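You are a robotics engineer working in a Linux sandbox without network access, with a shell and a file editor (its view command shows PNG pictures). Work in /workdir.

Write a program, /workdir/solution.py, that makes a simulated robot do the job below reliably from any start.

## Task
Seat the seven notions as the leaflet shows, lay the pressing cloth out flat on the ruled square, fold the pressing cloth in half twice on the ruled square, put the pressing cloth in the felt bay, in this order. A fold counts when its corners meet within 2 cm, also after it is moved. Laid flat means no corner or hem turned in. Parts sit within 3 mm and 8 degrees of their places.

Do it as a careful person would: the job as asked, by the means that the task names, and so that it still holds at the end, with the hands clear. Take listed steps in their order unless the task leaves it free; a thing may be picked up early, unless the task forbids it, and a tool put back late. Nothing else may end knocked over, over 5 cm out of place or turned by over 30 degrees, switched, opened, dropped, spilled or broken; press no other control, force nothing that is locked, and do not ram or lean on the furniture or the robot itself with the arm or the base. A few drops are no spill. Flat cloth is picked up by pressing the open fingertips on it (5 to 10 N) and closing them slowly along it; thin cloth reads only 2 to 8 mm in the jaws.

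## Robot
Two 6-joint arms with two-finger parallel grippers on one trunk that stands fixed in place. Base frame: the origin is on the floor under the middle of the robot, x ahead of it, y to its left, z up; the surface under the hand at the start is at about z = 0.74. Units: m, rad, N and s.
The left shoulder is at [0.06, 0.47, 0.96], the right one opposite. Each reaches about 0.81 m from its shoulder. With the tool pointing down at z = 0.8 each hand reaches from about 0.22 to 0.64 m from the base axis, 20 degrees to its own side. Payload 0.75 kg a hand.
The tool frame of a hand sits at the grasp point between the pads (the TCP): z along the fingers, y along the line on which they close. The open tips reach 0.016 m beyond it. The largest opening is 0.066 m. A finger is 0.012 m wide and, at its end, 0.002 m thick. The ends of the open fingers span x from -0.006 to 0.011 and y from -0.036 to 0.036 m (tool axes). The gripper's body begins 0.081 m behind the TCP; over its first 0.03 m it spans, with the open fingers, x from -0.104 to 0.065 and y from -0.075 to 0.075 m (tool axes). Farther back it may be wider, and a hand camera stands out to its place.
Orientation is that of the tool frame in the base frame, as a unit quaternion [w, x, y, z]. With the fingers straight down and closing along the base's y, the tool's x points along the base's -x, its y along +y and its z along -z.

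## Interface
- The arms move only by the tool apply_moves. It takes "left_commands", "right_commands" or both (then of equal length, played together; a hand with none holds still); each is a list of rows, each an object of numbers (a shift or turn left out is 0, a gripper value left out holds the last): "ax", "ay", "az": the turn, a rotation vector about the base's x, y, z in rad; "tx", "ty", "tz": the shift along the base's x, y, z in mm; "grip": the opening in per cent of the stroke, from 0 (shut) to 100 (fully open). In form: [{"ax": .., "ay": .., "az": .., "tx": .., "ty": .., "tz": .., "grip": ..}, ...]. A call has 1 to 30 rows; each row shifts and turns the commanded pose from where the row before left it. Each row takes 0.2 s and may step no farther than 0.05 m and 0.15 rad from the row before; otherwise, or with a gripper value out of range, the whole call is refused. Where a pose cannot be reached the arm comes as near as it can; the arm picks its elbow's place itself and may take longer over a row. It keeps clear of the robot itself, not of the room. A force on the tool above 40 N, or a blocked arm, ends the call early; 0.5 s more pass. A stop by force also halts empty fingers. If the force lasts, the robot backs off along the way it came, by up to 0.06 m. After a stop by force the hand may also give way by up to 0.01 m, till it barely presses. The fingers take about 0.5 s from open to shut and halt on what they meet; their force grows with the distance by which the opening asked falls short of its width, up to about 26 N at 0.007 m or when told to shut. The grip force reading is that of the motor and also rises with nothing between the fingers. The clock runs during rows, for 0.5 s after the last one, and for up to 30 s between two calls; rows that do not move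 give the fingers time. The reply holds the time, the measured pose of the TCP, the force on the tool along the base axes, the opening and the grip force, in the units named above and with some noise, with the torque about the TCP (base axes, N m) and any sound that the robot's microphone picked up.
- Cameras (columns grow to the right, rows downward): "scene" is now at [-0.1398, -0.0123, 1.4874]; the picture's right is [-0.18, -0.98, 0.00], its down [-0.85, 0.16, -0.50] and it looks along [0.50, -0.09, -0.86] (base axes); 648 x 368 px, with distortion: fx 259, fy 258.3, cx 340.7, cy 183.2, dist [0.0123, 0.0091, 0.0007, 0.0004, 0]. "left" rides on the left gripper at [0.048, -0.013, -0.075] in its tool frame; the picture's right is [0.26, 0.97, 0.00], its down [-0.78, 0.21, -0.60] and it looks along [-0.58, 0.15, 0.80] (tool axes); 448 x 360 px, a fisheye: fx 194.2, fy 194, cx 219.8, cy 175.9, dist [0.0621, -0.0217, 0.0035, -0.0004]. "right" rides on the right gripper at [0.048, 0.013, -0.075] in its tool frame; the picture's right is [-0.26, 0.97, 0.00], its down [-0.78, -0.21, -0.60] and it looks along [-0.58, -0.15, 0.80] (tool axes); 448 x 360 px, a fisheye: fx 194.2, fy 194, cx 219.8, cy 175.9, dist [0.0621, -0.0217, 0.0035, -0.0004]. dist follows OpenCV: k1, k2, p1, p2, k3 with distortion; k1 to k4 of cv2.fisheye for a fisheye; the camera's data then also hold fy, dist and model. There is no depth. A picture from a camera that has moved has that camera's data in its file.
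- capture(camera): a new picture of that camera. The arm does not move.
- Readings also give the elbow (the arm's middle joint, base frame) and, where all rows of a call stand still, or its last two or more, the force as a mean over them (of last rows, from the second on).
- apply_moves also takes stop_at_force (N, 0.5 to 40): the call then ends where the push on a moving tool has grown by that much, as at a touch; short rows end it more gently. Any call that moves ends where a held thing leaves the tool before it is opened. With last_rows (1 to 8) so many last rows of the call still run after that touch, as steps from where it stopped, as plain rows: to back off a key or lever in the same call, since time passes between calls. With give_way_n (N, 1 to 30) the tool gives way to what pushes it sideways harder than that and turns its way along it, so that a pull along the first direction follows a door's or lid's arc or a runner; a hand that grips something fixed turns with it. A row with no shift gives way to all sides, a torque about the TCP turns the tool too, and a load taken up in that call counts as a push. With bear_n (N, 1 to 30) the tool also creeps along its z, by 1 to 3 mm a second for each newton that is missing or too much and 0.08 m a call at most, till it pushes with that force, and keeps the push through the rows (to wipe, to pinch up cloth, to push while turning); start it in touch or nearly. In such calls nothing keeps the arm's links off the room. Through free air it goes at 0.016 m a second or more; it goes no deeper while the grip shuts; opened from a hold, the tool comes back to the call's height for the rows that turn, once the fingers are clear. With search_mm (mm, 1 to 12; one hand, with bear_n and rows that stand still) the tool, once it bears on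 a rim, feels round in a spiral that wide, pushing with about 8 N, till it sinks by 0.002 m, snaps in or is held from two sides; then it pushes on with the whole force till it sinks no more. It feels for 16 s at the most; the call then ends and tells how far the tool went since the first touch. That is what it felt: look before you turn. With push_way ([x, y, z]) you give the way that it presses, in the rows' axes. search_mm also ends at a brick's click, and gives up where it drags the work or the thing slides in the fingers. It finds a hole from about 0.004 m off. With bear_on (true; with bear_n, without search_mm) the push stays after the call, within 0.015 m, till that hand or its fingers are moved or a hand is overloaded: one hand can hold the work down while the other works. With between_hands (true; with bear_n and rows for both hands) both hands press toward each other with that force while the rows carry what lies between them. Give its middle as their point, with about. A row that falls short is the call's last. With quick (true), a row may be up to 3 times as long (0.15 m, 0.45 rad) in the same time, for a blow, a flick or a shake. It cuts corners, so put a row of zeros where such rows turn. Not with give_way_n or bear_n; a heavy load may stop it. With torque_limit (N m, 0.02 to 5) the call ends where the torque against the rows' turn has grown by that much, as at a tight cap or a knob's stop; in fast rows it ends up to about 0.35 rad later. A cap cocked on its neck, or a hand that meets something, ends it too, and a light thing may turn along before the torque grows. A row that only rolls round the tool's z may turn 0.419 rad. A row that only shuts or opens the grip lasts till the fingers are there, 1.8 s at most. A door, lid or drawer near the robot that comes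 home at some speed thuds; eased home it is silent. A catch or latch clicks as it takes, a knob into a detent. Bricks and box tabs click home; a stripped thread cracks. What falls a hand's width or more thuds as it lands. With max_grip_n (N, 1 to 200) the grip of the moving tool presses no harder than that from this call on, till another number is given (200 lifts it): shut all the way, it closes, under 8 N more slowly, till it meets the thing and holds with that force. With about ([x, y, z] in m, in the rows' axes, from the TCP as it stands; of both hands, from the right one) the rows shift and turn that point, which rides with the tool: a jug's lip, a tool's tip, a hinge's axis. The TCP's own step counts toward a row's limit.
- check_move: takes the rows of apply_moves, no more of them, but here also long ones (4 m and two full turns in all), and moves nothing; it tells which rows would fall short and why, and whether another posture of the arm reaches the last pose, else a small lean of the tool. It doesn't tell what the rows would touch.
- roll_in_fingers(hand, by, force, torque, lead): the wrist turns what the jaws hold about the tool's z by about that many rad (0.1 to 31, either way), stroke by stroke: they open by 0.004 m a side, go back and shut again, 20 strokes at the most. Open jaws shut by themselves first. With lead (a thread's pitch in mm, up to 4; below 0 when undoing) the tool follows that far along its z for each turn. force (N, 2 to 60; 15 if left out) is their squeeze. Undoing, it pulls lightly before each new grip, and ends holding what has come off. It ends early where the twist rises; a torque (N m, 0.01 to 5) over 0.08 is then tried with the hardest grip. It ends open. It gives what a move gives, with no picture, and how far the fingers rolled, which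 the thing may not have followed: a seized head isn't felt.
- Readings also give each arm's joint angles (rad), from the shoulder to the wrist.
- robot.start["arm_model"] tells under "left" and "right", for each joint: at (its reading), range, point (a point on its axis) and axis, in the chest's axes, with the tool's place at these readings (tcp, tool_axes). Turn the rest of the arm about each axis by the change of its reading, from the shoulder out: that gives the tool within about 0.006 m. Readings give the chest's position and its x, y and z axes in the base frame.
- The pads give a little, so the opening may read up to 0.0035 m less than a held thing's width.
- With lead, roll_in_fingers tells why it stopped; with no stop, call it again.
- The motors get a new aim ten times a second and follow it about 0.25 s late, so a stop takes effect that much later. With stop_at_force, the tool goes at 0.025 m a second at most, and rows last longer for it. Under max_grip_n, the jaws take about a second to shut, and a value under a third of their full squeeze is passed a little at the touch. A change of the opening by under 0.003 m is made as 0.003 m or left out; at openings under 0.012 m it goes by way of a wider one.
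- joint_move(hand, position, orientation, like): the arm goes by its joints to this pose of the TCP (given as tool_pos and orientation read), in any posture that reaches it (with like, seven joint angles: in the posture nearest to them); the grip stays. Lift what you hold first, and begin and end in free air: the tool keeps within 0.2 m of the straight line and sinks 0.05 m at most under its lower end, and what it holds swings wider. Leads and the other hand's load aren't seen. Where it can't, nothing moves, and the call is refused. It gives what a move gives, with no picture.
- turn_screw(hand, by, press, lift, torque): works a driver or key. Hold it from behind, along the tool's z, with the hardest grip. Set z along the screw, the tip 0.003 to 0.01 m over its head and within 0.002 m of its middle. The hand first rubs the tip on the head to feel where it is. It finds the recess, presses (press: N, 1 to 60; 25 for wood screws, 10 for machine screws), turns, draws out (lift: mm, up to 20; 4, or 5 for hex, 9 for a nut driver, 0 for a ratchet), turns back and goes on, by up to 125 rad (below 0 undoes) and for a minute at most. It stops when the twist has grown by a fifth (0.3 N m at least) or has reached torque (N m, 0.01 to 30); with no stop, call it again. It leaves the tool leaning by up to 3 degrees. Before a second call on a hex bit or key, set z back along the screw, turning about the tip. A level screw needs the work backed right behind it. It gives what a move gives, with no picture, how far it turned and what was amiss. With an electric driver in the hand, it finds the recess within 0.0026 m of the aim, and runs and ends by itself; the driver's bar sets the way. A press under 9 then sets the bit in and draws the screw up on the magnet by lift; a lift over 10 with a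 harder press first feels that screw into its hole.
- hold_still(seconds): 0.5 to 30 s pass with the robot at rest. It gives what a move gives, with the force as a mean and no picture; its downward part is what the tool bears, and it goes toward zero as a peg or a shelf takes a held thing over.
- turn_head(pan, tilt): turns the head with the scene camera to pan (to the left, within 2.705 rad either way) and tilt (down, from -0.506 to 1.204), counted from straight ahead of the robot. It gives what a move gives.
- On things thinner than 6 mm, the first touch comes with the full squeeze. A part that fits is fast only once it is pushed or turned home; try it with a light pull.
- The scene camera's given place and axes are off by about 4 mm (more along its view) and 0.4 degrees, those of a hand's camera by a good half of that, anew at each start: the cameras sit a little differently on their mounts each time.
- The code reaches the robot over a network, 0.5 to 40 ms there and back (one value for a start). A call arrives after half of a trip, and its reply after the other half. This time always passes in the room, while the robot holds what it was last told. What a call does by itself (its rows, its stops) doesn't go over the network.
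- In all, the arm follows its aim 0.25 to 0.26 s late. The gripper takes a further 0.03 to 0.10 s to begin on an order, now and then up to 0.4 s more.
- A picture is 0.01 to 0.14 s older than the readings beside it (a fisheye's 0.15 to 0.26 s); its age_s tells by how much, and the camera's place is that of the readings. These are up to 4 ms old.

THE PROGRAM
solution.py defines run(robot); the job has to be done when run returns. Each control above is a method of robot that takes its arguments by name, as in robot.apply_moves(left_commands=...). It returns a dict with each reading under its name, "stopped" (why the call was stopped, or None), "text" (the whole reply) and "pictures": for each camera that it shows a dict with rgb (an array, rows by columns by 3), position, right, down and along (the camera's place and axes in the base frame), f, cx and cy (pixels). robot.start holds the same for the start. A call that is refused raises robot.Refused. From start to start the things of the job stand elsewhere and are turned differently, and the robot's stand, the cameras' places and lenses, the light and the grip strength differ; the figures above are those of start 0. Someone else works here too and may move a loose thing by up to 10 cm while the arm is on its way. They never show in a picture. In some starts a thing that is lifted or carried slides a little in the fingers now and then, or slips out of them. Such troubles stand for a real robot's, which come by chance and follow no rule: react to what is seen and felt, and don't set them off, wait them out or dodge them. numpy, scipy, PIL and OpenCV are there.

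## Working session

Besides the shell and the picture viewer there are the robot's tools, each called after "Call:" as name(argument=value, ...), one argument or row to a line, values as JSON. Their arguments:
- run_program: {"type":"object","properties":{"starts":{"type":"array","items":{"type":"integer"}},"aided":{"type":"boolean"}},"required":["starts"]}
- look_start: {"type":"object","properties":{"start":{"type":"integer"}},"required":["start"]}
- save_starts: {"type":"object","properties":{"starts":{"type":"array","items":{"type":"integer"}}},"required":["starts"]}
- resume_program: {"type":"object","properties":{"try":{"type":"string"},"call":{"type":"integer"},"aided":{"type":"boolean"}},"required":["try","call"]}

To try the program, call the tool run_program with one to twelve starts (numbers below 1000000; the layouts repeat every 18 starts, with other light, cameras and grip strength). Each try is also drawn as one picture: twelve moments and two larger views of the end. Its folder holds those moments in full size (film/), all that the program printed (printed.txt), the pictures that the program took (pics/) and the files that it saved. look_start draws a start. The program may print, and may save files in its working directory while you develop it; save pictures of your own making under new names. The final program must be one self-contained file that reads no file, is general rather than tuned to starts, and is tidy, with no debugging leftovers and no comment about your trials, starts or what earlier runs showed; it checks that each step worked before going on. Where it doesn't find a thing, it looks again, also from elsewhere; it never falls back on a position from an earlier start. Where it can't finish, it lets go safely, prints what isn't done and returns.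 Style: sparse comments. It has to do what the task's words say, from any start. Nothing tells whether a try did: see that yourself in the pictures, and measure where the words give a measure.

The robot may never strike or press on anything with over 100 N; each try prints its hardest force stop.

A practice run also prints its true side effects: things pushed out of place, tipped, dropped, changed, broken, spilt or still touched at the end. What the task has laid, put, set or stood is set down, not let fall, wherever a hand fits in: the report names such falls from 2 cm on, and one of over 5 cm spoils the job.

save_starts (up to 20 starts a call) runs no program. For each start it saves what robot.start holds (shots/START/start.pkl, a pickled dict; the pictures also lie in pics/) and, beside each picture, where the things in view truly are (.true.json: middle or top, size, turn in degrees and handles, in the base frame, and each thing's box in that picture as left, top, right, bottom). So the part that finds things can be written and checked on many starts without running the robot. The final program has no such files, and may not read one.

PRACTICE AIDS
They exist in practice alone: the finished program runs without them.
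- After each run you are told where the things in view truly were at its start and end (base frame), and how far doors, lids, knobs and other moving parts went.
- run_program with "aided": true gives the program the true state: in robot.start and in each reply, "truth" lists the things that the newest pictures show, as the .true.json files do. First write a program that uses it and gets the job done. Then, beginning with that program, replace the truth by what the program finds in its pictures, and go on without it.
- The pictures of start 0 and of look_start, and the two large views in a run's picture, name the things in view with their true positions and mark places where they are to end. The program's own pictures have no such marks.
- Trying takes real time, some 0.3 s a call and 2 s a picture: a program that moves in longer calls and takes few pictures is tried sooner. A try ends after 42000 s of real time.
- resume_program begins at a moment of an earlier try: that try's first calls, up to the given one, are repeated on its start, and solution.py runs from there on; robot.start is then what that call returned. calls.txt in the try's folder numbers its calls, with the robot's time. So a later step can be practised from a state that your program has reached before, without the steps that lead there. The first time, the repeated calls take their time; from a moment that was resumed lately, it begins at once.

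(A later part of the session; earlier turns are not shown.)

```bash
cd /workdir; wc -l src/*.py; cat src/h_fold.py
```

```text
   272 src/a_geometry.py
   308 src/b_robot.py
   144 src/c_mat.py
   214 src/d_cloth_sight.py
   126 src/e_tray_sight.py
   147 src/f_notion_sight.py
   396 src/f_notions.py
   458 src/g_cloth.py
   312 src/h_fold.py
   107 src/i_job.py
  2484 total
TWO_LAYERS = 0.0005


class Crease:
    """Pinches up both ends of the middle line, lets the halves hang together and lays them down trailing."""

    WIDTH = 0.035
    DROP = 0.138

    def __init__(self, rig, left, right):
        self.rig = rig
        self.along = unit(at_height(right - left, 0))
        self.ahead = np.cross(UP, self.along)
        self.ends = {rig.left: at_height(left, TABLE), rig.right: at_height(right, TABLE)}
        self.finish = (rig.mat([max(0.285 - rig.mat.p[0], -0.125), 0, 0]) - (left + right) / 2) @ self.ahead
        self.start = (rig.mat([0.155, 0, 0]) - (left + right) / 2) @ self.ahead
        for least in np.arange(0.1, 0.7, 0.03):
            self.poses = {arm: self.astride(arm, least) for arm in rig.arms}
            if apart(*self.poses.values(), OPENING) > 0.02:
                break

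    def astride(self, arm, least):
        inward = arm.side * self.along
        poses = [touching(self.ends[arm] + 0.016 * inward, bearing(inward), lean) for lean in np.arange(least, 0.72, 0.03)]
        return next((pose for pose in poses if arm.reaches(pose, REACH)), poses[-1])

    def at(self, x, z, back=0.0):
        poses = {}
        for arm, pose in self.poses.items():
            tip = pose([0, 0, TIP]) + self.ahead * x + UP * z - arm.side * self.along * 0.002
            yaw, lean = yaw_and_lean(pose.R)
            for more in np.arange(0, 0.5, 0.02):
                R = tool_axes(yaw, lean + (more * heading(arm.outward(tip)) + back * self.ahead)[:2])
                poses[arm] = Pose(tip - R @ [0, 0, TIP], R)
                if arm.reaches(poses[arm]):
                    break
        return poses

    def carry(self, *stations):
        poses = [self.at(*station) for station in stations]
        return self.rig.move({arm: [station[arm] for station in poses] for arm in self.poses}, 0.012)

    def take(self):
        gather(self.rig, self.poses, self.WIDTH, 6.0)
        return self.carry((0, 0.03)) and all(map(holds_cloth, self.poses))

    def lay(self):
        rig, drop = self.rig, self.DROP
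        if not self.carry((0, drop + 0.02), (self.start, drop + 0.025, 0.38)):
            return False
        rig.pause(1.0)
        path = [(0.0, drop + 0.007), (0.4, drop - 0.011), (0.55, drop - 0.027), (0.71, 0.6 * drop), (0.86, 0.33 * drop),
                (0.96, 0.018), (1.0, 0.012)]
        done = self.carry(*[(self.start + (self.finish - self.start) * t, z, np.interp(t, [0.5, 1], [0.38, 0.2])) for t, z in path])
        rig.let_go(rig.arms, 0.03, 5)
        rig.move({arm: [arm.pose.shifted(UP * z - self.ahead * 0.012) for z in (0.04, 0.1)] for arm in rig.arms}, 0.015)
        return done


def first_fold(rig, whole):
    corners = whole.sheet()
    crease = Crease(rig, (corners[0].p + corners[3].p) / 2, (corners[1].p + corners[2].p) / 2)
    hover(rig, crease.poses)
    ends = []
    for arm, guess in crease.ends.items():
        close, inward = close_map(rig, arm), arm.side * crease.along
        cloth = close if close.view.sure and close.hem_near(guess, inward) is not None else whole
        hem = cloth.hem_near(guess, inward)
        if hem is None:
            return False
        ends.append(cloth.band_edge(hem, inward, whole.blue_side(crease.ahead)))
    crease = Crease(rig, *ends)
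    rig.folded_side = -crease.ahead
    return crease.take() and crease.lay()


def strip_place(rig):
    return rig.mat * flat_pose(max(0.412 - rig.mat.p[0], -0.015), 0.04 + rig.cloth_y, 0, 0)


def turn_strip(rig, cloth):
    """Turns the once folded cloth a quarter turn under two fingertips, so that its fold lies on the left."""
    def moved(spot, t):
        goal = strip_place(rig)([0, min(0.6 * give, 0.025), 0])
        return centre + (goal - centre) * min(1, 1.6 * t) + turn(UP * angle * t) @ (spot - centre) * (1 + 0.02 * min(1, 4 * t))

    corners = cloth.sheet()
    centre = middle_of(corners)
    angle = wrap(bearing(rig.mat.R[:, 0]) - bearing(corners[0].p + corners[3].p - corners[1].p - corners[2].p))
    for give in np.arange(0, 0.07, 0.005):
        spots = [at_height(corner.p + inset @ corner.hems, TABLE) for corner, inset in zip(corners, ([0.035 + give, 0.04], [0.04, 0.035]))]
        if length(rig.left.lean_to_reach(moved(spots[0], 1) + UP * TIP)) < 0.75:
            break
    rig.folded_side = rig.mat.R[:, 1]
    return draw_along(rig, {arm: [fingertip(arm, moved(spot, t), arm.outward(spot) + angle * (t - middle)) for t in np.linspace(0, 1, 28)]
                            for arm, spot, middle in zip(rig.arms, spots, (0.6, 0.2))})


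def pinch_edge(rig, spots, bite, shut, lean, load, thickness):
    """Closes on hems from outside while the finger on the cloth stays put, which keeps the layers together.

    spots gives each hand its point on the hem, the direction into the cloth and its yaw. The hand tilts by the
    thickness of the layers, so that the outer finger skims the mat, and less if that finger sticks.
    """
    def at(arm, width):
        p, inward, yaw = spots[arm]
        p = at_height(p, TABLE + thickness / 2) + inward * (bite + 0.004 * (1 - width / OPENING) - width / 2)
        tilt = turn(np.cross(inward, UP) * thickness / max(width, 0.02))
        return Pose(p - tilt @ p, tilt) * touching(p, yaw, lean)

    poses = {arm: at(arm, OPENING) for arm in spots}
    hover(rig, poses)
    for arm in spots:
        look_on_mat(rig, arm)
    if not press(rig, poses, dict.fromkeys(spots, OPENING), load):
        return False
    for _ in range(4):
        width = max(arm.width for arm in spots)
        widths = np.linspace(width, shut, int(abs(width - shut) / 0.004) + 2)[1:]
        if rig.play({arm: [at(arm, width) for width in widths] for arm in spots}, dict.fromkeys(spots, widths), load, stop_at_force=20):
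            return True
        thickness -= 0.001
    return False


def look_down(rig, p, ahead, height=0.001):
    """The cloth round p as the right camera shows it from above."""
    rig.make_way(rig.right)
    spot = at_height(p, TABLE + 0.06) - ahead * np.clip(p[0] - 0.46, 0, 0.06)
    hover(rig, {rig.right: fingertip(rig.right, spot, bearing(ahead))})
    return close_map(rig, rig.right, height)


def loose_corner(rig, p, inward, height=0.001):
    """Where the corners on the strip's right side lie, seen from close by; inward runs along the strip."""
    ahead = inward * np.sign(inward @ rig.mat.R[:, 0])
    cloth, left = look_down(rig, p, ahead, height), np.cross(UP, ahead)
    for way, along in ((left, 0.025 * inward), (inward, 0.016 * left)):
        hem = cloth.hem_near(p + along, way, 0.011)
        p = p if hem is None else hem - along
    return at_height(p, TABLE)


class SideGrip:
    """Hands that point in from their own sides and take cloth by its faces, with one finger under it."""

    LEANS = {"left": 1.0, "right": 1.08}
    SHUT_LEAN = 0.82

    def __init__(self, rig, arms, ahead):
        self.rig, self.ahead = rig, ahead
        self.inward = {arm: arm.side * np.cross(ahead, UP) for arm in arms}

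    def leaning(self, arm, tip, lean, width=0.0, page=0.0, swing=0.0):
        """The pose with the lower fingertip at tip, rolled over by the angle page and swung ahead."""
        R = turn(UP * arm.side * swing) @ tool_axes(bearing(self.ahead) + arm.side * page, lean * self.inward[arm][:2])
        return Pose(tip + R[:, 1] * np.sign(R[2, 1]) * width / 2 - R @ [0, 0, TIP], R)

    def under(self, edges, depth, z):
        return {arm: self.leaning(arm, edges[arm] + depth * way + UP * z, self.LEANS[arm.name], OPENING)
                for arm, way in self.inward.items()}

    def scoop(self, edges, entry):
        """The hands stand still as they shut, so that the lower finger lifts the layers and the upper one drags none."""
        rig = self.rig
        rig.move(self.under(edges, -0.016, 0.009), 0.02)
        rig.settle(self.under(edges, -0.01, entry[0][1] + 0.0005), 0.001)
        for depth, z in entry:
            rig.move(self.under(edges, depth, z), 0.003)
        rig.grip(dict.fromkeys(edges, 0.0), 14)
        rig.grip(dict.fromkeys(edges, 0.0))

    def give_up(self):
        self.rig.move({arm: self.leaning(arm, at_height(tip_of(arm), TABLE + 0.009), self.SHUT_LEAN) for arm in self.inward}, 0.008)
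        self.rig.let_go(self.inward, 0.016, 2)
        self.rig.move({arm: [arm.pose.shifted(UP * z - way * out) for out, z in ((0.035, 0.004), (0.04, 0.07))]
                       for arm, way in self.inward.items()}, 0.008)


class Page(SideGrip):
    """Takes the near end of the strip from both sides and turns it onto the far end."""

    FROM_END = 0.027
    ENTRY = [(0.003, 0.002), (0.014, 0.002)]
    BITE = 0.057
    ARCH = 0.024
    HELD = 0.029

    def raise_end(self, near):
        """Arches the end, which then stays clear of the mat."""
        rig = self.rig
        spots = {arm: (near[arm] + 0.014 * way, self.ahead, bearing(way)) for arm, way in self.inward.items()}
        pinch_edge(rig, spots, self.BITE, self.ARCH, 0.55, 4.0, TWO_LAYERS)
        rig.move({arm: arm.pose.shifted(UP * 0.004) for arm in rig.arms}, 0.004)
        rig.let_go(rig.arms, self.ARCH + 0.02, 2)
        lift(rig, *rig.arms)

    def take(self, near):
        edges = {arm: p + (0.014 + self.FROM_END) * self.ahead for arm, p in near.items()}
        hover(self.rig, self.under(edges, -0.02, 0))
        for arm, way in self.inward.items():
            tip = close_map(self.rig, arm).outermost(edges[arm] - self.FROM_END * self.ahead, unit(2 * self.ahead + way), 0.04)
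            if tip is None:
                return False
            edges[arm] = at_height(tip - 0.003 * way, TABLE) + self.FROM_END * self.ahead
        self.scoop(edges, self.ENTRY)
        return True

    def is_held(self):
        """Whether the left hand has the fold and the right one two flat layers, neither fewer nor a bunch."""
        return 0.0016 < self.rig.left.width < 0.012 and 0.0016 < self.rig.right.width < 0.004

    def landing(self, before, near, far):
        """Draws the strip taut and gives the points at which the fingertips must land."""
        rig, ahead = self.rig, self.ahead
        pulled, ends = {}, {}
        for arm, way in self.inward.items():
            tip = at_height(tip_of(arm), TABLE + self.HELD) - 0.011 * way
            pulled[arm] = self.leaning(arm, tip - 0.7 * ahead * min((tip - near[arm]) @ ahead - 0.008, tip[0] - 0.27), self.SHUT_LEAN)
        rig.move(pulled, 0.004)
        rig.pause()
        after = ClothMap(rig.scene(), rig.mat, free=rig.free)
        for arm, way in self.inward.items():
            tip, shift = at_height(tip_of(arm), TABLE), after.shift_since(before, far[arm] + 0.03 * (way - ahead))
            hem = after.hem_near(tip + 0.06 * ahead - 0.015 * way, way)
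            depth = 0.015 if hem is None else np.clip((tip - hem) @ way - 0.004, 0.01, 0.02)
            ends[arm] = far[arm] + shift + depth * way - ahead * (self.FROM_END + 0.003)
        return ends

    def arc(self, arm, end, swing, roll):
        start, pages = at_height(tip_of(arm), TABLE) + 0.002 * self.inward[arm], np.linspace(0, np.pi, 50)[1:]
        return [self.leaning(arm, start + (end - start) * t + UP * (self.HELD * (1 - t) + 0.085 * np.sin(page)),
                             self.SHUT_LEAN + 0.13 * t + 0.3 * np.sin(page), 0, roll * page / np.pi, swing * t ** 2)
                for page, t in zip(pages, (1 - np.cos(pages)) / 2)]

    def turn_onto(self, ends):
        rig, paths, releases = self.rig, {}, {}
        widths = np.linspace(0, 0.016, 4)[1:]
        excess = length(ends[rig.left] - ends[rig.right]) - length(tip_of(rig.left) - tip_of(rig.right)) + 0.004
        for arm, share, height in zip(rig.arms, (0.85, 0.15), (0.018, 0.013)):
            end = ends[arm] + share * max(excess, 0) * self.inward[arm] + UP * height
            swing = next((swing for swing in np.arange(0, 0.8, 0.05)
                          if arm.reaches(self.leaning(arm, end, 0.95, 0, np.pi, swing), REACH)), 0.8)
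            q = arm.q
            for pose in self.arc(arm, end, swing, np.pi)[::4]:
                q = arm.solve(pose, q)
            roll = np.pi - max(0, abs(q[-1]) + 0.12 - arm.limits[-1, 1])
            paths[arm] = self.arc(arm, end, swing, roll)
            releases[arm] = [self.leaning(arm, end, 0.95, width, roll, swing) for width in widths]
        done = rig.play(paths) and all(map(holds_cloth, rig.arms))
        rig.settle({arm: path[-1] for arm, path in paths.items()}, 0.002, 2)
        rig.play(releases, dict.fromkeys(rig.arms, widths))
        rig.let_go(rig.arms, widths[-1], 1)
        rig.move({arm: [path[-1].shifted(shift) for shift in (0.04 * back + UP * 0.004, 0.05 * back + UP * 0.08)]
                  for arm, path in releases.items() for back in [-unit(at_height(arm.pose.R[:, 2], 0))]}, 0.008)
        rig.play({arm: [arm.true(arm.q * [1, 1, 1, 1, 1, 1 - t]) for t in np.linspace(0, 0.8, 18)] for arm in rig.arms})
        return done


def second_fold(rig, cloth):
    for _ in range(2):
        if square_up(rig, cloth, strip_place(rig), [(-0.105, 0.04), (0.105, -0.02)], 0.02, 0.06):
            cloth = survey(rig)
            if not lies_as(cloth, TURNED_STRIP):
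                return False
    corners = cloth.sheet()
    ahead = lengthwise(corners)
    page = Page(rig, rig.arms, ahead)
    far = {rig.left: at_height(corners[3].p, TABLE), rig.right: loose_corner(rig, corners[2].p, -ahead)}
    near = {rig.left: at_height(corners[0].p, TABLE), rig.right: loose_corner(rig, corners[1].p, ahead)}
    page.raise_end(near)
    if not page.take(near):
        return False
    ends = page.landing(cloth, near, far)
    if page.is_held():
        rig.folded_side = -ahead
        return page.turn_onto(ends)
    page.give_up()
    return False


def draw_taut(rig, cloth):
    """Holds the folded cloth down at its closed corner and strokes the layers toward the loose one."""
    def at(arm, p):
        R = tool_axes(0.0, [0.15, -0.55 * arm.side])
        return Pose(at_height(p, TABLE + 0.004) - R @ [0, 0, TIP], R)

    closed, loose = (corner.p for corner in cloth.sheet()[::2])
    way, done = unit(loose - closed), True
    starts = {rig.left: at(rig.left, closed + 0.03 * way), rig.right: at(rig.right, loose - 0.06 * way)}
    hover(rig, starts, 0.0)
    for arm, load in zip(rig.arms, (7.0, 2.0)):
        done = done and press(rig, {arm: starts[arm]}, {arm: 0.0}, load)
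    if done:
        rig.play({rig.right: [at(rig.right, loose - d * way) for d in np.arange(0.056, 0.018, -0.004)]}, loads=2.0)
    lift(rig, *rig.arms)


def slide_folded(rig, start, end, angle=0.0):
    """Slides folded cloth under the right hand's open fingers and then turns it."""
    def at(p, yaw):
        poses = [touching(at_height(p, TABLE + 0.002), yaw, lean) for lean in np.arange(0, 0.75, 0.01)]
        return next((pose for pose in poses if arm.reaches(pose, REACH - 0.008)), poses[-1])

    arm = rig.right
    yaw, end = arm.outward(start), at_height(end, TABLE + 0.002)
    path = [at(p, yaw) for p in np.linspace(start, end, int(length(end - start) / 0.007) + 2)]
    path += [touching(end, yaw + angle * t, 0) for t in np.linspace(0, 1, int(abs(angle) / 0.08) + 1)[1:]]
    hover(rig, {arm: path[0]})
    done = press(rig, {arm: path[0]}, {arm: OPENING}) and rig.play({arm: path}, loads=6.0)
    lift(rig, arm)
    return done
```

```bash
cd /workdir; cat src/i_job.py; cat build.py; cat p.sh
```

```text
WHOLE, STRIP, TURNED_STRIP, QUARTER = (1, 1), (1, 0.5), (0.5, 1), (0.5, 0.5)


def lies_as(cloth, shape, leeway=1):
    """Whether the cloth is a rectangle with these parts of its width across and along the ruled square."""
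    corners = cloth.sheet()
    return (corners is not None and abs(cloth.area / (np.prod(shape) * CLOTH ** 2) - 0.99) < 0.13 * leeway
            and np.abs(sides_of(corners) - CLOTH * np.array(shape * 2)).max() < 0.035 * leeway)


def reshape(rig, cloth, step, before, after):
    """The cloth once the step has given it its new shape; None if it has lost the old one instead."""
    for _ in range(5):
        if cloth is None or not lies_as(cloth, before):
            break
        if not step(rig, cloth):
            put_down(rig)
        cloth = survey(rig)
        if lies_as(cloth, after):
            return cloth
    return None


def spread_and_fold(rig):
    cloth = smooth(rig) if hang_and_lay(rig) else None
    cloth = reshape(rig, cloth, first_fold, WHOLE, STRIP)
    cloth = reshape(rig, cloth, turn_strip, STRIP, TURNED_STRIP)
    return reshape(rig, cloth, second_fold, TURNED_STRIP, QUARTER)


def take_by_fold(rig, cloth):
    """Takes all four layers at the middle of the fold, which lies on the right."""
    arm, corners = rig.right, cloth.sheet()
    grip = SideGrip(rig, [arm], lengthwise(corners))
    edge, left = at_height(0.495 * corners[1].p + 0.505 * corners[2].p, TABLE), grip.inward[arm]
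    hover(rig, grip.under({arm: edge}, -0.02, 0))
    seen = close_map(rig, arm, 0.006).outermost(edge - 0.025 * grip.ahead, left, 0.02)
    if seen is None or abs((seen - edge) @ left) > 0.016:
        return False
    grip.scoop({arm: edge + left * ((seen - edge) @ left)}, [(0.006, 0.002), (0.014, 0.002)])
    if arm.width < 0.002:
        grip.give_up()
        return False
    return True


def lay_in_bay(rig):
    """Draws the cloth by its fold over the wall of the bay, so that the loose corners trail and stay flat."""
    def at(y, z, width=0.0):
        return grip.leaning(arm, rig.tray(BAY + [-0.004, y, z]), 0.76, width)

    arm, left = rig.right, rig.tray.R[:, 1]
    grip, widths = SideGrip(rig, [arm], rig.tray.R[:, 0]), np.linspace(0, 0.016, 4)[1:]
    rig.move({arm: [arm.pose.shifted(UP * 0.025 - 0.01 * left), at(0.19, 0.06), at(0.08, 0.06), at(0, 0.05), at(-0.05, 0.035),
                    at(-0.045, 0.009)]}, 0.009)
    rig.play({arm: [at(-0.045, 0.009, width) for width in widths]}, {arm: widths})
    rig.let_go([arm], widths[-1], 1)
    rig.move({arm: [arm.pose.shifted(UP * 0.015 - 0.02 * left), arm.pose.shifted(UP * 0.08 - 0.06 * left)]}, 0.008)


def lies_in_bay(rig):
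    checks = find_checks(survey(rig).view, rig.mat)
    return checks is not None and (np.abs(rig.tray.local(checks) - BAY)[:, :2] < BAY_SIZE / 2).all()


def stow(rig, cloth, notions):
    draw_taut(rig, cloth)
    for _ in range(6):
        cloth = survey(rig)
        if not lies_as(cloth, QUARTER, 2):
            break
        corners = cloth.sheet()
        fold = bearing(rig.folded_side) + wrap(bearing(lengthwise(corners)) - bearing(rig.folded_side), np.pi / 2)
        angle = wrap(bearing(-rig.tray.R[:, 1]) - fold)
        goal = rig.mat([min(0.425 - rig.mat.p[0], 0.02), rig.cloth_y + 0.035, 0])
        if abs(angle) > 0.3 or length(middle_of(corners) - goal) > 0.035:
            slide_folded(rig, middle_of(corners), goal, angle + np.clip(angle / 2, -0.3, 0.3))
            rig.folded_side = -rig.tray.R[:, 1]
            continue
        find_tray(rig, notions)
        if take_by_fold(rig, cloth):
            lay_in_bay(rig)
            if lies_in_bay(rig):
                return True
    return False


def run(robot):
    rig, left_to_do = Rig(robot), "seating the notions, folding the cloth and stowing it"
    try:
        rig.park(*rig.arms)
        calibrate_scene(rig)
        for arm in rig.arms[::-1]:
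            rig.make_way(arm)
            calibrate_arm(rig, arm)
        notions = seat_notions(rig)
        left_to_do = "folding the cloth and stowing it"
        make_room(rig, notions)
        for _ in range(12):
            cloth = spread_and_fold(rig)
            if cloth is not None and stow(rig, cloth, notions):
                return
        raise Failed("no attempt left the cloth folded in the bay")
    except (Failed, robot.Refused) as trouble:
        put_down(rig)
        rig.park(*rig.arms)
        print(f"Not done: {left_to_do} ({trouble}).")
import sys, glob, pickle
src="\n\n".join(open(f).read() for f in sorted(glob.glob('/workdir/src/*.py')))
if len(sys.argv)>1:
    src+="\n\n"+open('/workdir/devhook.py').read()+"\n\n"
    if len(sys.argv)>2:
        A=[pickle.load(open(f,'rb'))[1] for r in sys.argv[2].split(',') for f in glob.glob(f'/workdir/runs/{r}*/log.pkl')]
        src+="STATE="+repr(A[0][max(A[0])])+"\nSTATES_AT="+repr({s['clock']:s for S in A for s in S.values() if 'clock' in s})+"\n"
    src+=open(sys.argv[1]).read()
open('/workdir/solution.py','w').write(src)
compile(src,'solution','exec')
#!/bin/bash
# p.sh eN.py RUN 'params'
cd /workdir; (echo "$3"; cat $1) > ep.py; ./x.sh ep.py $2
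```

```bash
cd /workdir; cat tr.py; cat e70.py; cat lg.sh; ls runs | tail -40
```

```text
TR=[]
def offs(tag,full=0,cam=None):
    v=_scene(RIG)
    if 'pressing cloth' not in SPY.truth: return
    C=1e3*RIG.mat.local(own(RIG)); f=lambda d:','.join(str(int(round(x))) for x in d)
    if tag=='arch' or 'ORD' not in LAST:
        o=np.argsort(C[:,0]); n,fa=o[:2],o[2:]; n=n[np.argsort(C[n,2])]; fa=fa[np.argsort(-C[fa,2])]
        LAST['ORD']=[0,1,2,3] if set(n)=={2,3} else [fa[0],fa[1],n[0],n[1]]
    C=C[LAST['ORD']]
    s=f"{tag} {f(C[2]-C[3])}"+(f" t{f((C[3]-1e3*RIG.mat.local(tip_of(RIG.right)))[:2])} w{round(1e3*RIG.right.width,1)}" if full==1 else '')
    if full==2: s=f"{tag} 1:{f((C[1]-C[0]))} 3:{f((C[3]-C[0]))} 2:{f((C[2]-C[0]))} G{int(round(max(length(a-b) for a,b in itertools.combinations(C,2))))}"
    print(SPY.n,s); TR.append(s)
wrap_fn('raise_end',lambda *a:offs('arch'),Page)

wrap_fn('landing',lambda *a:offs('pull',1),Page)
wrap_fn('turn_onto',lambda *a:offs('F2',2),Page)
wrap_fn('find_tray',lambda *a:'ORD' in LAST and offs('Q',2))
wrap_fn('take_by_fold',lambda *a:Q.get('held') and offs('held',2))
wrap_fn('lies_in_bay',lambda *a:offs('BAY',2))
if Q.get('taut'): wrap_fn('draw_taut',lambda *a:offs('taut',2))
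def body(robot):
    global VAR
    VAR=int(robot.start['pictures']['scene']['rgb'][::7,::7].astype(int).sum())
    try: chain(robot)
    finally:
        BRIEF.append(' | '.join(b for b in BRIEF2 if 'NO' in b or 'turn' in b or 'stowed' in b)); BRIEF.append(' | '.join(TR))
def top_pic(*a):
    p=own(RIG)[0]; look_down(RIG,p,RIG.mat.R[:,0]); LOG[-1].update(tag='z top',spot=p+[-0.012,0.012,0])
if Q.get('top'): wrap_fn('turn_onto',top_pic,Page)
def corners_mm():
    return (1e3*(np.array(SPY.truth['pressing cloth']['own_corners'])-SPY.truth['ruled square']['top'])).round().astype(int)
def note(tag,ok=True):
    mark(RIG,tag)
    if 'pressing cloth' not in SPY.truth: BRIEF2.append(f"{SPY.n} {tag}{'' if ok else ' NO'}"); return
    T=corners_mm(); g=sorted(int(length(a-b)) for a,b in itertools.combinations(T,2) if length(a-b)<100); g=g[-1:] if len(g)>2 else g
    print('   ',T.tolist(),'top',round(1e3*(SPY.truth['pressing cloth']['top_z']-TABLE)),g)
    BRIEF2.append(f"{SPY.n} {tag}{'' if ok else ' NO'} {g or SPY.truth['pressing cloth']['lies_open']}")
def wrap_fn(name,f,cls=None):
    o=getattr(cls,name) if cls else globals()[name]
    def g(*a,**k):
        r=o(*a,**k); f(r,*a); return r
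    setattr(cls,name,g) if cls else globals().__setitem__(name,g)
LAST={}
def say(name,f=lambda r:r,cls=None): wrap_fn(name,lambda r,*a:print(SPY.n,name,None if r is None else f(r),[round(1e3*x.width,1) for x in RIG.arms]),cls)
def shape():
    c=LAST['cloth']; C=c.sheet(); [d for d in LOG if not d['fisheye']][-1]['tag']='state'; print('    area',round(c.area/0.09,3),round(c.enclosed,2),C and round(1e3*c.dent(C)),C and [(mm(k.p)[:2],round(1e3*k.short)) for k in C])
wrap_fn('survey',lambda r,*a:LAST.update(cloth=r))
def diags(r,rig,c,*a):
    C=c.sheet(); T=corners_mm() if 'pressing cloth' in SPY.truth else np.zeros((4,3)); print('   diags seen',[round(1e3*length(C[a].p-C[b].p)) for a,b in((3,1),(0,2))],'true',length((T[:2]-T[2:])[:,:2]).round(),length((T-np.roll(T,-1,0))[:,:2]).round())
wrap_fn('square_up',diags)
def told(r,c,sh,lee=1):
    if LAST.get('told') is not c and sh!=WHOLE: LAST['told']=c; note({STRIP:'f1',TURNED_STRIP:'turn',QUARTER:'f2' if lee==1 else 'q'}[sh],r); shape()
    elif not r: print('   not',sh)
wrap_fn('lies_as',told)
wrap_fn('smooth',lambda r,*a:(note('flat',r is not None),shape()))
wrap_fn('hang_and_lay',lambda r,*a:r or note('hang',False))
wrap_fn('stow',lambda r,*a:(note('stowed',r),LOG[-1].update(tag='state laid')))
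wrap_fn('make_room',lambda r,*a:'STATE' in globals() or note('seated'))
for n in 'sweep_out pinch_edge lay_out release_cloth shift_corner shift_cloth take_two_corners first_fold second_fold take_by_fold square_up shake_out put_down'.split(): say(n)
say('loose_corner',lambda p:mm(p)[:2]); say('close_look',lambda c:(mm(c.p)[:2],round(1e3*c.short),round(1e6*c.missing)))
wrap_fn('choose_pair',lambda *a:LOG[-1].update(tag='state pair'))
say('choose_pair',lambda r:([(mm(c.p)[:2],c.blue,float(round(c.misfit,2))) for c in r[:2]],r[2]))
say('landing',lambda e:([mm(tip_of(x)) for x in RIG.arms],[mm(p)[:2] for p in e.values()],'pressing cloth' in SPY.truth and corners_mm().tolist()),Page)
say('take',cls=Page); say('take',cls=Crease)
_dt=draw_taut
def draw_taut(rig,cloth):
    if Q.get('taut'): _dt(rig,cloth)
wrap_fn('landing',lambda *a:keep('held page',RIG.look(RIG.right),spot=tip_of(RIG.right)),Page)
def body(robot):
    try: chain(robot)
    finally:
        if Q.get('brief'): BRIEF.append(' | '.join(BRIEF2))
def chain(robot):
    exec(Q.get('do',''),globals())
    if 'STATE' not in globals() and not Q.get('cloth'):
        n=[0]
        def limit(*a):
            n[0]+=1
            if n[0]>Q.get('rounds',2): raise Failed('dev limit')
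            return _saf(*a)
        _saf=spread_and_fold; globals()['spread_and_fold']=limit
        return real_run(robot)
    global NOTIONS
    if Q.get('cloth'):
        rig,L,R=begin(robot); NOTIONS=the_notions(); find_tray(rig,NOTIONS); make_room(rig,NOTIONS)
    else: rig,L,R=resume(robot)
    if Q.get('k'): rig.folded_side=np.array(Q['k'],float)
    S=Q.get('first',0); cloth=None
    if S:
        steps=[(first_fold,WHOLE,STRIP),(turn_strip,STRIP,TURNED_STRIP),(second_fold,TURNED_STRIP,QUARTER)]
        cloth=smooth(rig) if S==1 else survey(rig)
        for step in steps[max(S-2,0):Q.get('last',9)-1]: cloth=reshape(rig,cloth,*step)
        if Q.get('last',9)<5 or (cloth is not None and stow(rig,cloth,NOTIONS)): return
    for k in range(Q.get('rounds',3 if S==0 else 0)):
        if Q.get('last')==1:
            if hang_and_lay(rig) and smooth(rig): return
            continue
        cloth=spread_and_fold(rig)
        if cloth is not None and stow(rig,cloth,NOTIONS): return
#!/bin/bash
# lg.sh RUN START FROM-REGEX LINES
awk "/$3/{p=1} p" /workdir/runs/$1_start$2/log.txt | grep -v "not (\|release_cloth\|put_down" | head -${4:-40} | sed 's/, /,/g; s/  */ /g; s/the force on the tool changed.*/force/; s/array//; s/== call//' | cut -c1-${5:-170}
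209_start152
209_start153
209_start154
209_start155
209_start156
209_start157
209_start158
209_start159
209_start160
209_start161
210_start148
211_start148
212_start148
213_start148
214_start66
215_start148
215_start149
215_start152
215_start153
215_start154
215_start155
215_start156
215_start157
215_start158
215_start159
215_start160
215_start161
216_start66
217_start162
217_start163
217_start164
217_start165
217_start166
217_start167
217_start168
217_start169
217_start170
217_start171
217_start176
217_start177
```

```bash
cd /workdir; for r in 20 21; do for d in runs/${r}[0-9]_start*; do if [ -f $d/log.txt ]; then l=$(grep -h -E "BAY" $d/log.txt | tail -1 | cut -c1-150); [ -n "$l" ] && echo "$(basename $d) $l"; fi; done; done | tail -70
```

```text
209_start148 275 BAY 1:-3,-1,0 3:0,0,3 2:5,-32,2 G32
209_start149 255 BAY 1:-6,-6,-1 3:7,-15,3 2:0,-15,8 G17
209_start152 271 BAY 1:-4,-2,-5 3:-14,-1,-2 2:-6,0,0 G14
209_start153 276 BAY 1:-6,-4,-1 3:-4,-2,2 2:-5,-7,4 G9
209_start154 305 BAY 1:-4,-5,-1 3:-5,23,0 2:-4,14,3 G28
209_start155 265 BAY 1:-6,-7,-2 3:-12,6,9 2:5,-5,7 G20
209_start157 257 BAY 1:-4,-2,-2 3:-3,1,0 2:-3,-6,0 G7
209_start158 311 BAY 1:-3,-3,-7 3:-2,-4,0 2:6,-30,-4 G31
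209_start159 261 BAY 1:-4,-4,-4 3:-2,-4,1 2:-17,-8,17 G25
209_start160 254 BAY 1:-3,1,-3 3:-1,4,1 2:3,-4,0 G9
209_start161 254 BAY 1:-4,-4,-7 3:-3,-3,0 2:-3,-8,0 G9
214_start66 145 BAY 1:-6,-11,-2 3:-1,9,-1 2:6,-4,2 G21
215_start148 401 BAY 1:-2,-3,0 3:14,11,0 2:17,-10,15 G26
215_start149 417 BAY 1:-4,-7,-3 3:16,-11,-3 2:14,-10,-1 G20
215_start152 372 BAY 1:-3,-4,-8 3:6,-5,0 2:1,-11,-1 G12
215_start153 368 BAY 1:-6,0,-2 3:7,3,2 2:4,-8,16 G22
215_start154 356 BAY 1:-5,1,0 3:4,10,0 2:3,-7,4 G17
215_start155 378 BAY 1:-10,-3,-3 3:13,2,3 2:13,-13,9 G28
215_start156 491 BAY 1:-4,-10,-1 3:2,7,1 2:2,8,2 G19
215_start158 451 BAY 1:-2,0,-7 3:6,-6,5 2:17,-23,-3 G30
215_start161 376 BAY 1:-3,-6,-4 3:-6,-15,2 2:-9,-6,3 G16
217_start163 315 BAY 1:-1,-1,-1 3:8,7,0 2:8,-8,4 G16
217_start165 294 BAY 1:-3,-6,-1 3:-1,15,1 2:3,2,8 G21
217_start166 499 BAY 1:-2,-2,-6 3:11,-20,-2 2:8,-13,1 G23
217_start167 330 BAY 1:-4,-6,0 3:10,-19,0 2:8,-26,1 G27
217_start168 420 BAY 1:-8,0,0 3:-4,-6,12 2:12,-35,4 G41
217_start169 306 BAY 1:-5,-11,-3 3:9,-17,1 2:7,-17,2 G19
217_start170 279 BAY 1:-2,1,-4 3:11,-4,-1 2:16,-7,-1 G20
217_start176 441 BAY 1:-4,-10,0 3:-2,-11,7 2:-7,-15,11 G20
217_start177 271 BAY 1:-10,-1,-8 3:2,-6,-1 2:2,-10,0 G17
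```

```bash
cd /workdir; cat by.py; cat zz.py; cat src/d_cloth_sight.py
```

```text
from dev import *
# by.py RUNS cols : before and after stowing
ims=[]; px=230
for r in sys.argv[1].split(','):
    V=[v for v in views(r) if not v.fisheye]
    for v in V[-2:]:
        c=tpos(v,'pressing cloth'); plan=Plan(c[0]+np.array([-0.125,0.125]),c[1]+np.array([-0.125,0.125]),0.25/px,c[2])
        im=np.ascontiguousarray(np.clip(plan.draw(v)*0.9,0,255).astype(np.uint8))
        C=np.array(v.truth['pressing cloth']['own_corners'])+v.mat.p-v.truth['ruled square']['top']
        for k,c in enumerate(plan.index(C)): cv2.circle(im,tuple(int(x) for x in c.round()),2,[(255,0,0),(255,160,0),(0,0,255),(0,0,0)][k],1)
        ims.append(label(np.ascontiguousarray(im[::-1,::-1]),f'{r[:3]}/{r[9:]} {v.call}'))
show('a',montage(ims,int(sys.argv[2]),1.0))
from dev import *
# zz.py RUN_start,.. tagregex cols px half : zoom on spots
import re
ims=[]
for r in sys.argv[1].split(','):
    for v in views(r):
        if hasattr(v,'spot') and re.search(sys.argv[2],v.tag):
            im,pts=zoom(v,np.array(v.spot),float(sys.argv[5]),int(sys.argv[4])); im=np.ascontiguousarray(im)
            if 'pressing cloth' in v.truth:
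                C=np.array(v.truth['pressing cloth']['own_corners'])+v.mat.p-v.truth['ruled square']['top']
                for c,col in zip(C,[(255,0,0),(255,160,0),(0,0,255),(0,0,0)]):
                    d=length(v.project(pts)-v.project(c)); y,x=np.unravel_index(d.argmin(),d.shape)
                    if d.min()<2: cv2.circle(im,(int(x),int(y)),3,col,1)
            ims.append(label(im,f'{r[9:]} {v.call} {v.tag}'))
show('a',montage(ims,int(sys.argv[3]),1.0))
CLOTH = 0.3
CHECK = CLOTH / 8
BAND = 0.0165
UNMATCHED = 1.1


def tints(rgb):
    """How green and how blue each pixel is, whatever its brightness."""
    r, g, b = np.moveaxis(rgb, -1, 0)
    level = (r + g + b) / 3 + 10
    return (g - (r + b) / 2) / level, (b - r) / level


def soft_step(x, width):
    return 0.5 + 0.5 * np.tanh(x / width)


def stripes(u, width):
    """1 on the gingham's blue bands; u runs from a hem that begins with a white one."""
    return soft_step(BAND / 2 - np.abs(wrap(u + BAND / 2, CHECK)), width)


def find_checks(view, mat):
    """Where the cloth's blue checks lie, on the ruled square or off it."""
    plan = Plan(mat.p[0] + np.array([-0.25, 0.3]), mat.p[1] + np.array([-0.56, 0.7]), 0.003, TABLE + 0.008)
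    rgb = plan.draw(view, blur(view.rgb, 0.6))
    blue, level = tints(rgb)[1].astype(np.float32), rgb.mean(-1)
    blue = np.where(level > 0.4 * np.median(level), np.maximum(blue, 0), 0).astype(np.float32)
    checks = (cv2.morphologyEx(blue, cv2.MORPH_TOPHAT, disc(6)) > 0.17) & (blue > 0.22)
    checks &= cv2.dilate(level, disc(5)) > 1.1 * np.median(level)
    count, parts = cv2.connectedComponents(cv2.dilate(checks.astype(np.uint8), disc(6)))
    spots = cv2.connectedComponents(checks.astype(np.uint8))[1]
    votes = [0] + [len(np.unique(spots[checks & (parts == i)])) for i in range(1, count)]
    return plan.points[checks & (parts == np.argmax(votes))] if max(votes) >= 6 else None


def pink_tray_edge(view, mat):
    """How far left of the middle of the ruled square the notions tray begins."""
    plan = Plan(mat.p[0] + np.array([-0.17, 0.02]), mat.p[1] + np.array([0.12, 0.27]), 0.002, TABLE + 0.01)
    green, blue = tints(plan.draw(view, blur(view.rgb, 0.8)))
    pink = cv2.morphologyEx((green / 2 + 0.75 * blue < -0.06).astype(np.uint8), cv2.MORPH_OPEN, disc(4)) > 0
    return min(mat.local(plan.points[pink])[:, 1], default=0.27) - 0.003


class Corner:
    """Where two hems meet; blue tells for each whether it begins with a blue band."""

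    def __init__(self, p, hems, blue=(0, 0), misfit=0.0):
        self.p, self.hems, self.blue, self.misfit = p, hems, blue, misfit
        self.inward = unit(unit(hems).sum(0))
        self.tip, self.missing = p, 0.0

    @property
    def short(self):
        return (self.tip - self.p) @ self.inward

    @property
    def folds_diagonally(self):
        return sum(self.blue) != 1

    def next_to(self, other):
        return max(self.misfit, other.misfit) < UNMATCHED and (sum(self.blue) + sum(other.blue)) % 2 == 1


class ClothMap:
    """The cloth on the ruled square, seen from above; free is the span of y that the trays leave uncovered."""

    def __init__(self, view, mat, cell=0.0015, height=0.001, free=(-1, 1)):
        self.view, self.mat = view, mat
        self.plan = plan = Plan(mat.p[0] + np.array([-0.24, 0.24]), mat.p[1] + np.array([-0.25, 0.25]), cell, TABLE + height)
        rgb = plan.draw(view, blur(view.rgb, 0.5))
        green, blue = tints(rgb)
        level = rgb.mean(-1)
        local = mat.local(plan.points)
        self.on_mat = (np.abs(local[..., :2]) < MAT / 2 - 0.003).all(-1) & (free[0] < local[..., 1]) & (local[..., 1] < free[1])
        bare = self.on_mat & (green > 0.11) & (level > 50)
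        bright, tint = (np.median(level[bare]), np.median(green[bare])) if bare.sum() > 100 else (150, 0.16)
        self.dazzled = bright > 205
        self.seen = cv2.erode((level > np.where(blue > 0.35, 0.22, 0.42) * bright).astype(np.uint8), disc(2)) > 0
        unruled = cv2.morphologyEx(np.where(self.seen, green, 0).astype(np.float32), cv2.MORPH_CLOSE, disc(2))
        self.cover = np.clip((0.75 - unruled / tint) / 0.55, 0, 1)
        self.blue = np.clip(blue * self.cover, -0.1, 1).astype(np.float32)
        checks = (self.blue > 0.25) & self.seen & (self.cover > 0.5)
        beyond = cv2.dilate(checks.astype(np.uint8), disc(int(0.02 / cell))) > 0
        mask = np.where(self.on_mat, self.cover > 0.5, beyond) & self.seen
        count, parts = cv2.connectedComponents(cv2.morphologyEx(mask.astype(np.uint8), cv2.MORPH_OPEN, disc(2)))
        votes = np.bincount(parts[checks & self.on_mat], minlength=count) * (np.arange(count) > 0)
        self.mask = ndimage.binary_fill_holes((votes > 0.15 * votes.max())[parts])
        self.area = self.mask.sum() * cell ** 2
        self.layers = np.dstack([self.cover, self.blue, self.seen, self.seen & self.on_mat]).astype(np.float32)
        rim = self.mask & ~ndimage.binary_erosion(self.mask)
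        self.rim = plan.points[rim & ndimage.binary_erosion(self.seen & self.on_mat, iterations=2)]
        self.enclosed = len(self.rim) / max(rim.sum(), 1)

    def sheet(self):
        """The four corners of spread or folded cloth: near left, near right, far right, far left."""
        if self.area < 0.012:
            return None
        box = cv2.boxPoints(cv2.minAreaRect((1e3 * self.plan.points[self.mask][:, :2]).astype(np.float32))) / 1e3
        box = np.c_[box, np.full(4, self.plan.z)]
        box = box[np.argsort([(bearing(self.mat.R.T @ (p - box.mean(0))) - np.pi / 2) % (2 * np.pi) for p in box])]
        guesses = [Corner(p, unit([box[(i + 1) % 4] - p, box[i - 1] - p]), misfit=np.inf) for i, p in enumerate(box)]
        return [self.square_corner(guess) or self.measured(guess) or guess for guess in guesses]

    def dent(self, corners):
        """How far the outline strays inside the straight sides between these corners."""
        sides = np.float32([1e3 * corner.p[:2] for corner in corners])
        return max(cv2.pointPolygonTest(sides, tuple(1e3 * p[:2]), True) for p in self.rim) / 1e3

    def square_corner(self, guess, start=0.035):
        """Where the hems near a guessed corner would meet, and the tip that the cloth has there."""
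        p, hems = guess.p, unit(guess.hems)
        for band in (0.04, 0.02, 0.012):
            along = np.linalg.solve(hems[:, :2].T, (self.rim - p)[:, :2].T)
            lines = []
            for u, v in (along, along[::-1]):
                near = (u > start) & (u < start + 0.08) & (np.abs(v) < band) & (v < u - 0.01)
                if near.sum() < 8 or np.ptp(u[near]) < 0.02:
                    return None
                slope = np.cov(u[near], v[near])[0, 1] / (np.var(u[near]) + 0.007 ** 2)
                lines.append((slope, v[near].mean() - slope * u[near].mean()))
            (a, b), (c, d) = lines
            p = p + np.linalg.solve([[1, -c], [-a, 1]], [d, b]) @ hems
            hems = unit(np.array([[1, a], [c, 1]]) @ hems)
        return self.measured(Corner(p, hems)) if hems[0] @ hems[1] > -0.37 else None

    def measured(self, corner):
        """The corner with the outline's outermost point near it and the area that the cloth leaves bare there."""
        near = self.rim[length(self.rim - corner.p) < 0.07]
        if len(near) < 6:
            return None
        depth = near @ corner.inward
        u, v = np.linalg.solve(corner.hems[:, :2].T, (self.plan.points[self.seen & ~self.mask] - corner.p)[:, :2].T)
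        corner.tip = near[depth < depth.min() + 0.002].mean(0)
        corner.missing = ((u > 0) & (v > 0) & (u + v < 0.09)).sum() * self.plan.cell ** 2
        return corner

    def outermost(self, p, inward, within):
        near = self.plan.points[self.mask & (length(self.plan.points - p) < within)]
        return near[near @ inward < (near @ inward).min() + 0.0015].mean(0) if len(near) > 50 else None

    def hem_near(self, p, inward, within=0.02):
        """The point of the outline that lies inward or outward of p."""
        u, v = ((self.rim - p) @ np.c_[np.cross(UP, inward), inward]).T
        near = (np.abs(u) < within) & (np.abs(v) < 0.03)
        return at_height(p + inward * np.median(v[near]), TABLE) if near.sum() > 10 else None

    def shift_since(self, earlier, p):
        """How far the cloth that lay round p on the earlier map has moved."""
        centre = self.plan.index(p)
        patch, field = (np.dstack([cv2.getRectSubPix(np.float32(layer * cloth.mask), (size, size), tuple(map(float, centre)))
                                   for layer in (cloth.cover, cloth.blue)]) for cloth, size in ((earlier, 55), (self, 99)))
        best = cv2.minMaxLoc(cv2.matchTemplate(field, patch, cv2.TM_SQDIFF))[2]
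        return self.plan.point(centre + best - 22) - self.plan.point(centre)

    def blue_side(self, way):
        """This direction or its opposite, whichever leads to the hem that begins with a blue band."""
        border = self.mask & ~ndimage.binary_erosion(self.mask, disc(int(0.012 / self.plan.cell)))
        u = (self.plan.points[border] - self.plan.points[self.mask].mean(0)) @ way
        return way * np.sign(self.blue[border][u > 0.11].mean() - self.blue[border][u < -0.11].mean())

    def band_edge(self, p, inward, blue_side):
        """The nearest point along the hem at which a blue band ends toward the blue side, as one does in its middle."""
        along = np.cross(UP, inward) * np.sign(np.cross(UP, inward) @ blue_side)
        u, v = lattice(np.arange(-CHECK, CHECK, 0.001), np.arange(0.002, 0.002 + CHECK, 0.002)).T
        _, blue, seen, _ = sample(self.layers, self.plan.index(p + np.outer(u, along) + np.outer(v, inward))).T
        waves = np.array([np.ones_like(u)] + [f(2 * np.pi * t / CHECK) for t in (u, v) for f in (np.cos, np.sin)])
        _, a, b, _, _ = np.linalg.lstsq((waves * seen).T, blue * seen, rcond=None)[0]
        return p + along * wrap(np.arctan2(b, a) * CHECK / (2 * np.pi) + BAND / 2, CHECK) * (np.hypot(a, b) > 0.04)

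    def corners(self, near=None, within=np.inf):
        """The outline's points, those first that look most like the cloth's own corners."""
        found = []
        reach = int(0.02 / self.plan.cell)
        for outline in cv2.findContours(self.mask.astype(np.uint8), cv2.RETR_EXTERNAL, cv2.CHAIN_APPROX_NONE)[0]:
            points = self.plan.point(outline[:, 0])
            a, b = (unit(unit(np.roll(points, k, 0) - points) + unit(np.roll(points, 2 * k, 0) - points)) for k in (reach, -reach))
            sharp = ndimage.gaussian_filter1d((a * b).sum(1), 2, mode="wrap")
            inside = sample(self.mask.astype(np.float32), self.plan.index(points + 0.008 * unit(a + b))) > 0.5
            for i in np.flatnonzero((sharp == ndimage.maximum_filter1d(sharp, reach, mode="wrap")) & (sharp > -0.75) & inside):
                if near is None or length(points[i] - near) < within:
                    found.append(self.match(points[i], unit(a[i] + b[i])))
                    found[-1].misfit += max(0.0, -0.3 - sharp[i])
        return sorted(found, key=lambda c: c.misfit + (0 if near is None else length(c.p - near)))

    def match(self, p, inward):
        """Fits the gingham's corner patterns to the outline's point p and keeps the best."""
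        u, v = np.meshgrid(*[np.arange(-0.009, 0.056, 0.003)] * 2)
        weight = np.exp(-(np.maximum(u, 0) ** 2 + np.maximum(v, 0) ** 2) / (2 * 0.035 ** 2))
        soft = np.clip(1.0 * length(p - self.view.pose.p) / self.view.focal[0], 0.002, 0.004)
        wedge = soft_step(u, soft) * soft_step(v, soft)
        inner = weight * soft_step(u - 0.002, 0.001) * soft_step(v - 0.002, 0.001)
        angles = bearing(inward) + np.array([np.pi / 4, -np.pi / 4])

        def frame(x):
            return p - 0.002 * inward + np.r_[x[:2] * 0.005, 0], heading(angles + 0.15 * x[2:4]) * (1 + 0.07 * x[4:, None])

        def misses(x, pattern):
            origin, hems = frame(x)
            cover, blue, seen, known = np.moveaxis(sample(self.layers, self.plan.index(
                origin + u[..., None] * hems[0] + v[..., None] * hems[1])), -1, 0)
            w = inner * seen + 1e-6
            blue, pattern = (z - np.average(z, weights=w) for z in (blue, pattern))
            blue, pattern = (z / np.sqrt((w * z * z).sum() + 1e-4) for z in (blue, pattern))
            outline = np.where(known > 0.5, cover - wedge, 0.25) * np.sqrt(weight / weight.sum()) * 5
            return np.r_[outline.ravel(), (1.3 * np.sqrt(w) * (blue - pattern)).ravel(), 0.1 * x]

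        best = Corner(*frame(np.zeros(6)), misfit=UNMATCHED)
        for blue in itertools.product((0, 1), repeat=2):
            a, b = (stripes(z - BAND * k, soft) for z, k in zip((u, v), blue))
            x, cost = descend(lambda x: misses(x, a * b + 0.2 * (a + b)), np.zeros(6))
            if cost < best.misfit:
                best = Corner(*frame(x), blue, cost)
        return best
```

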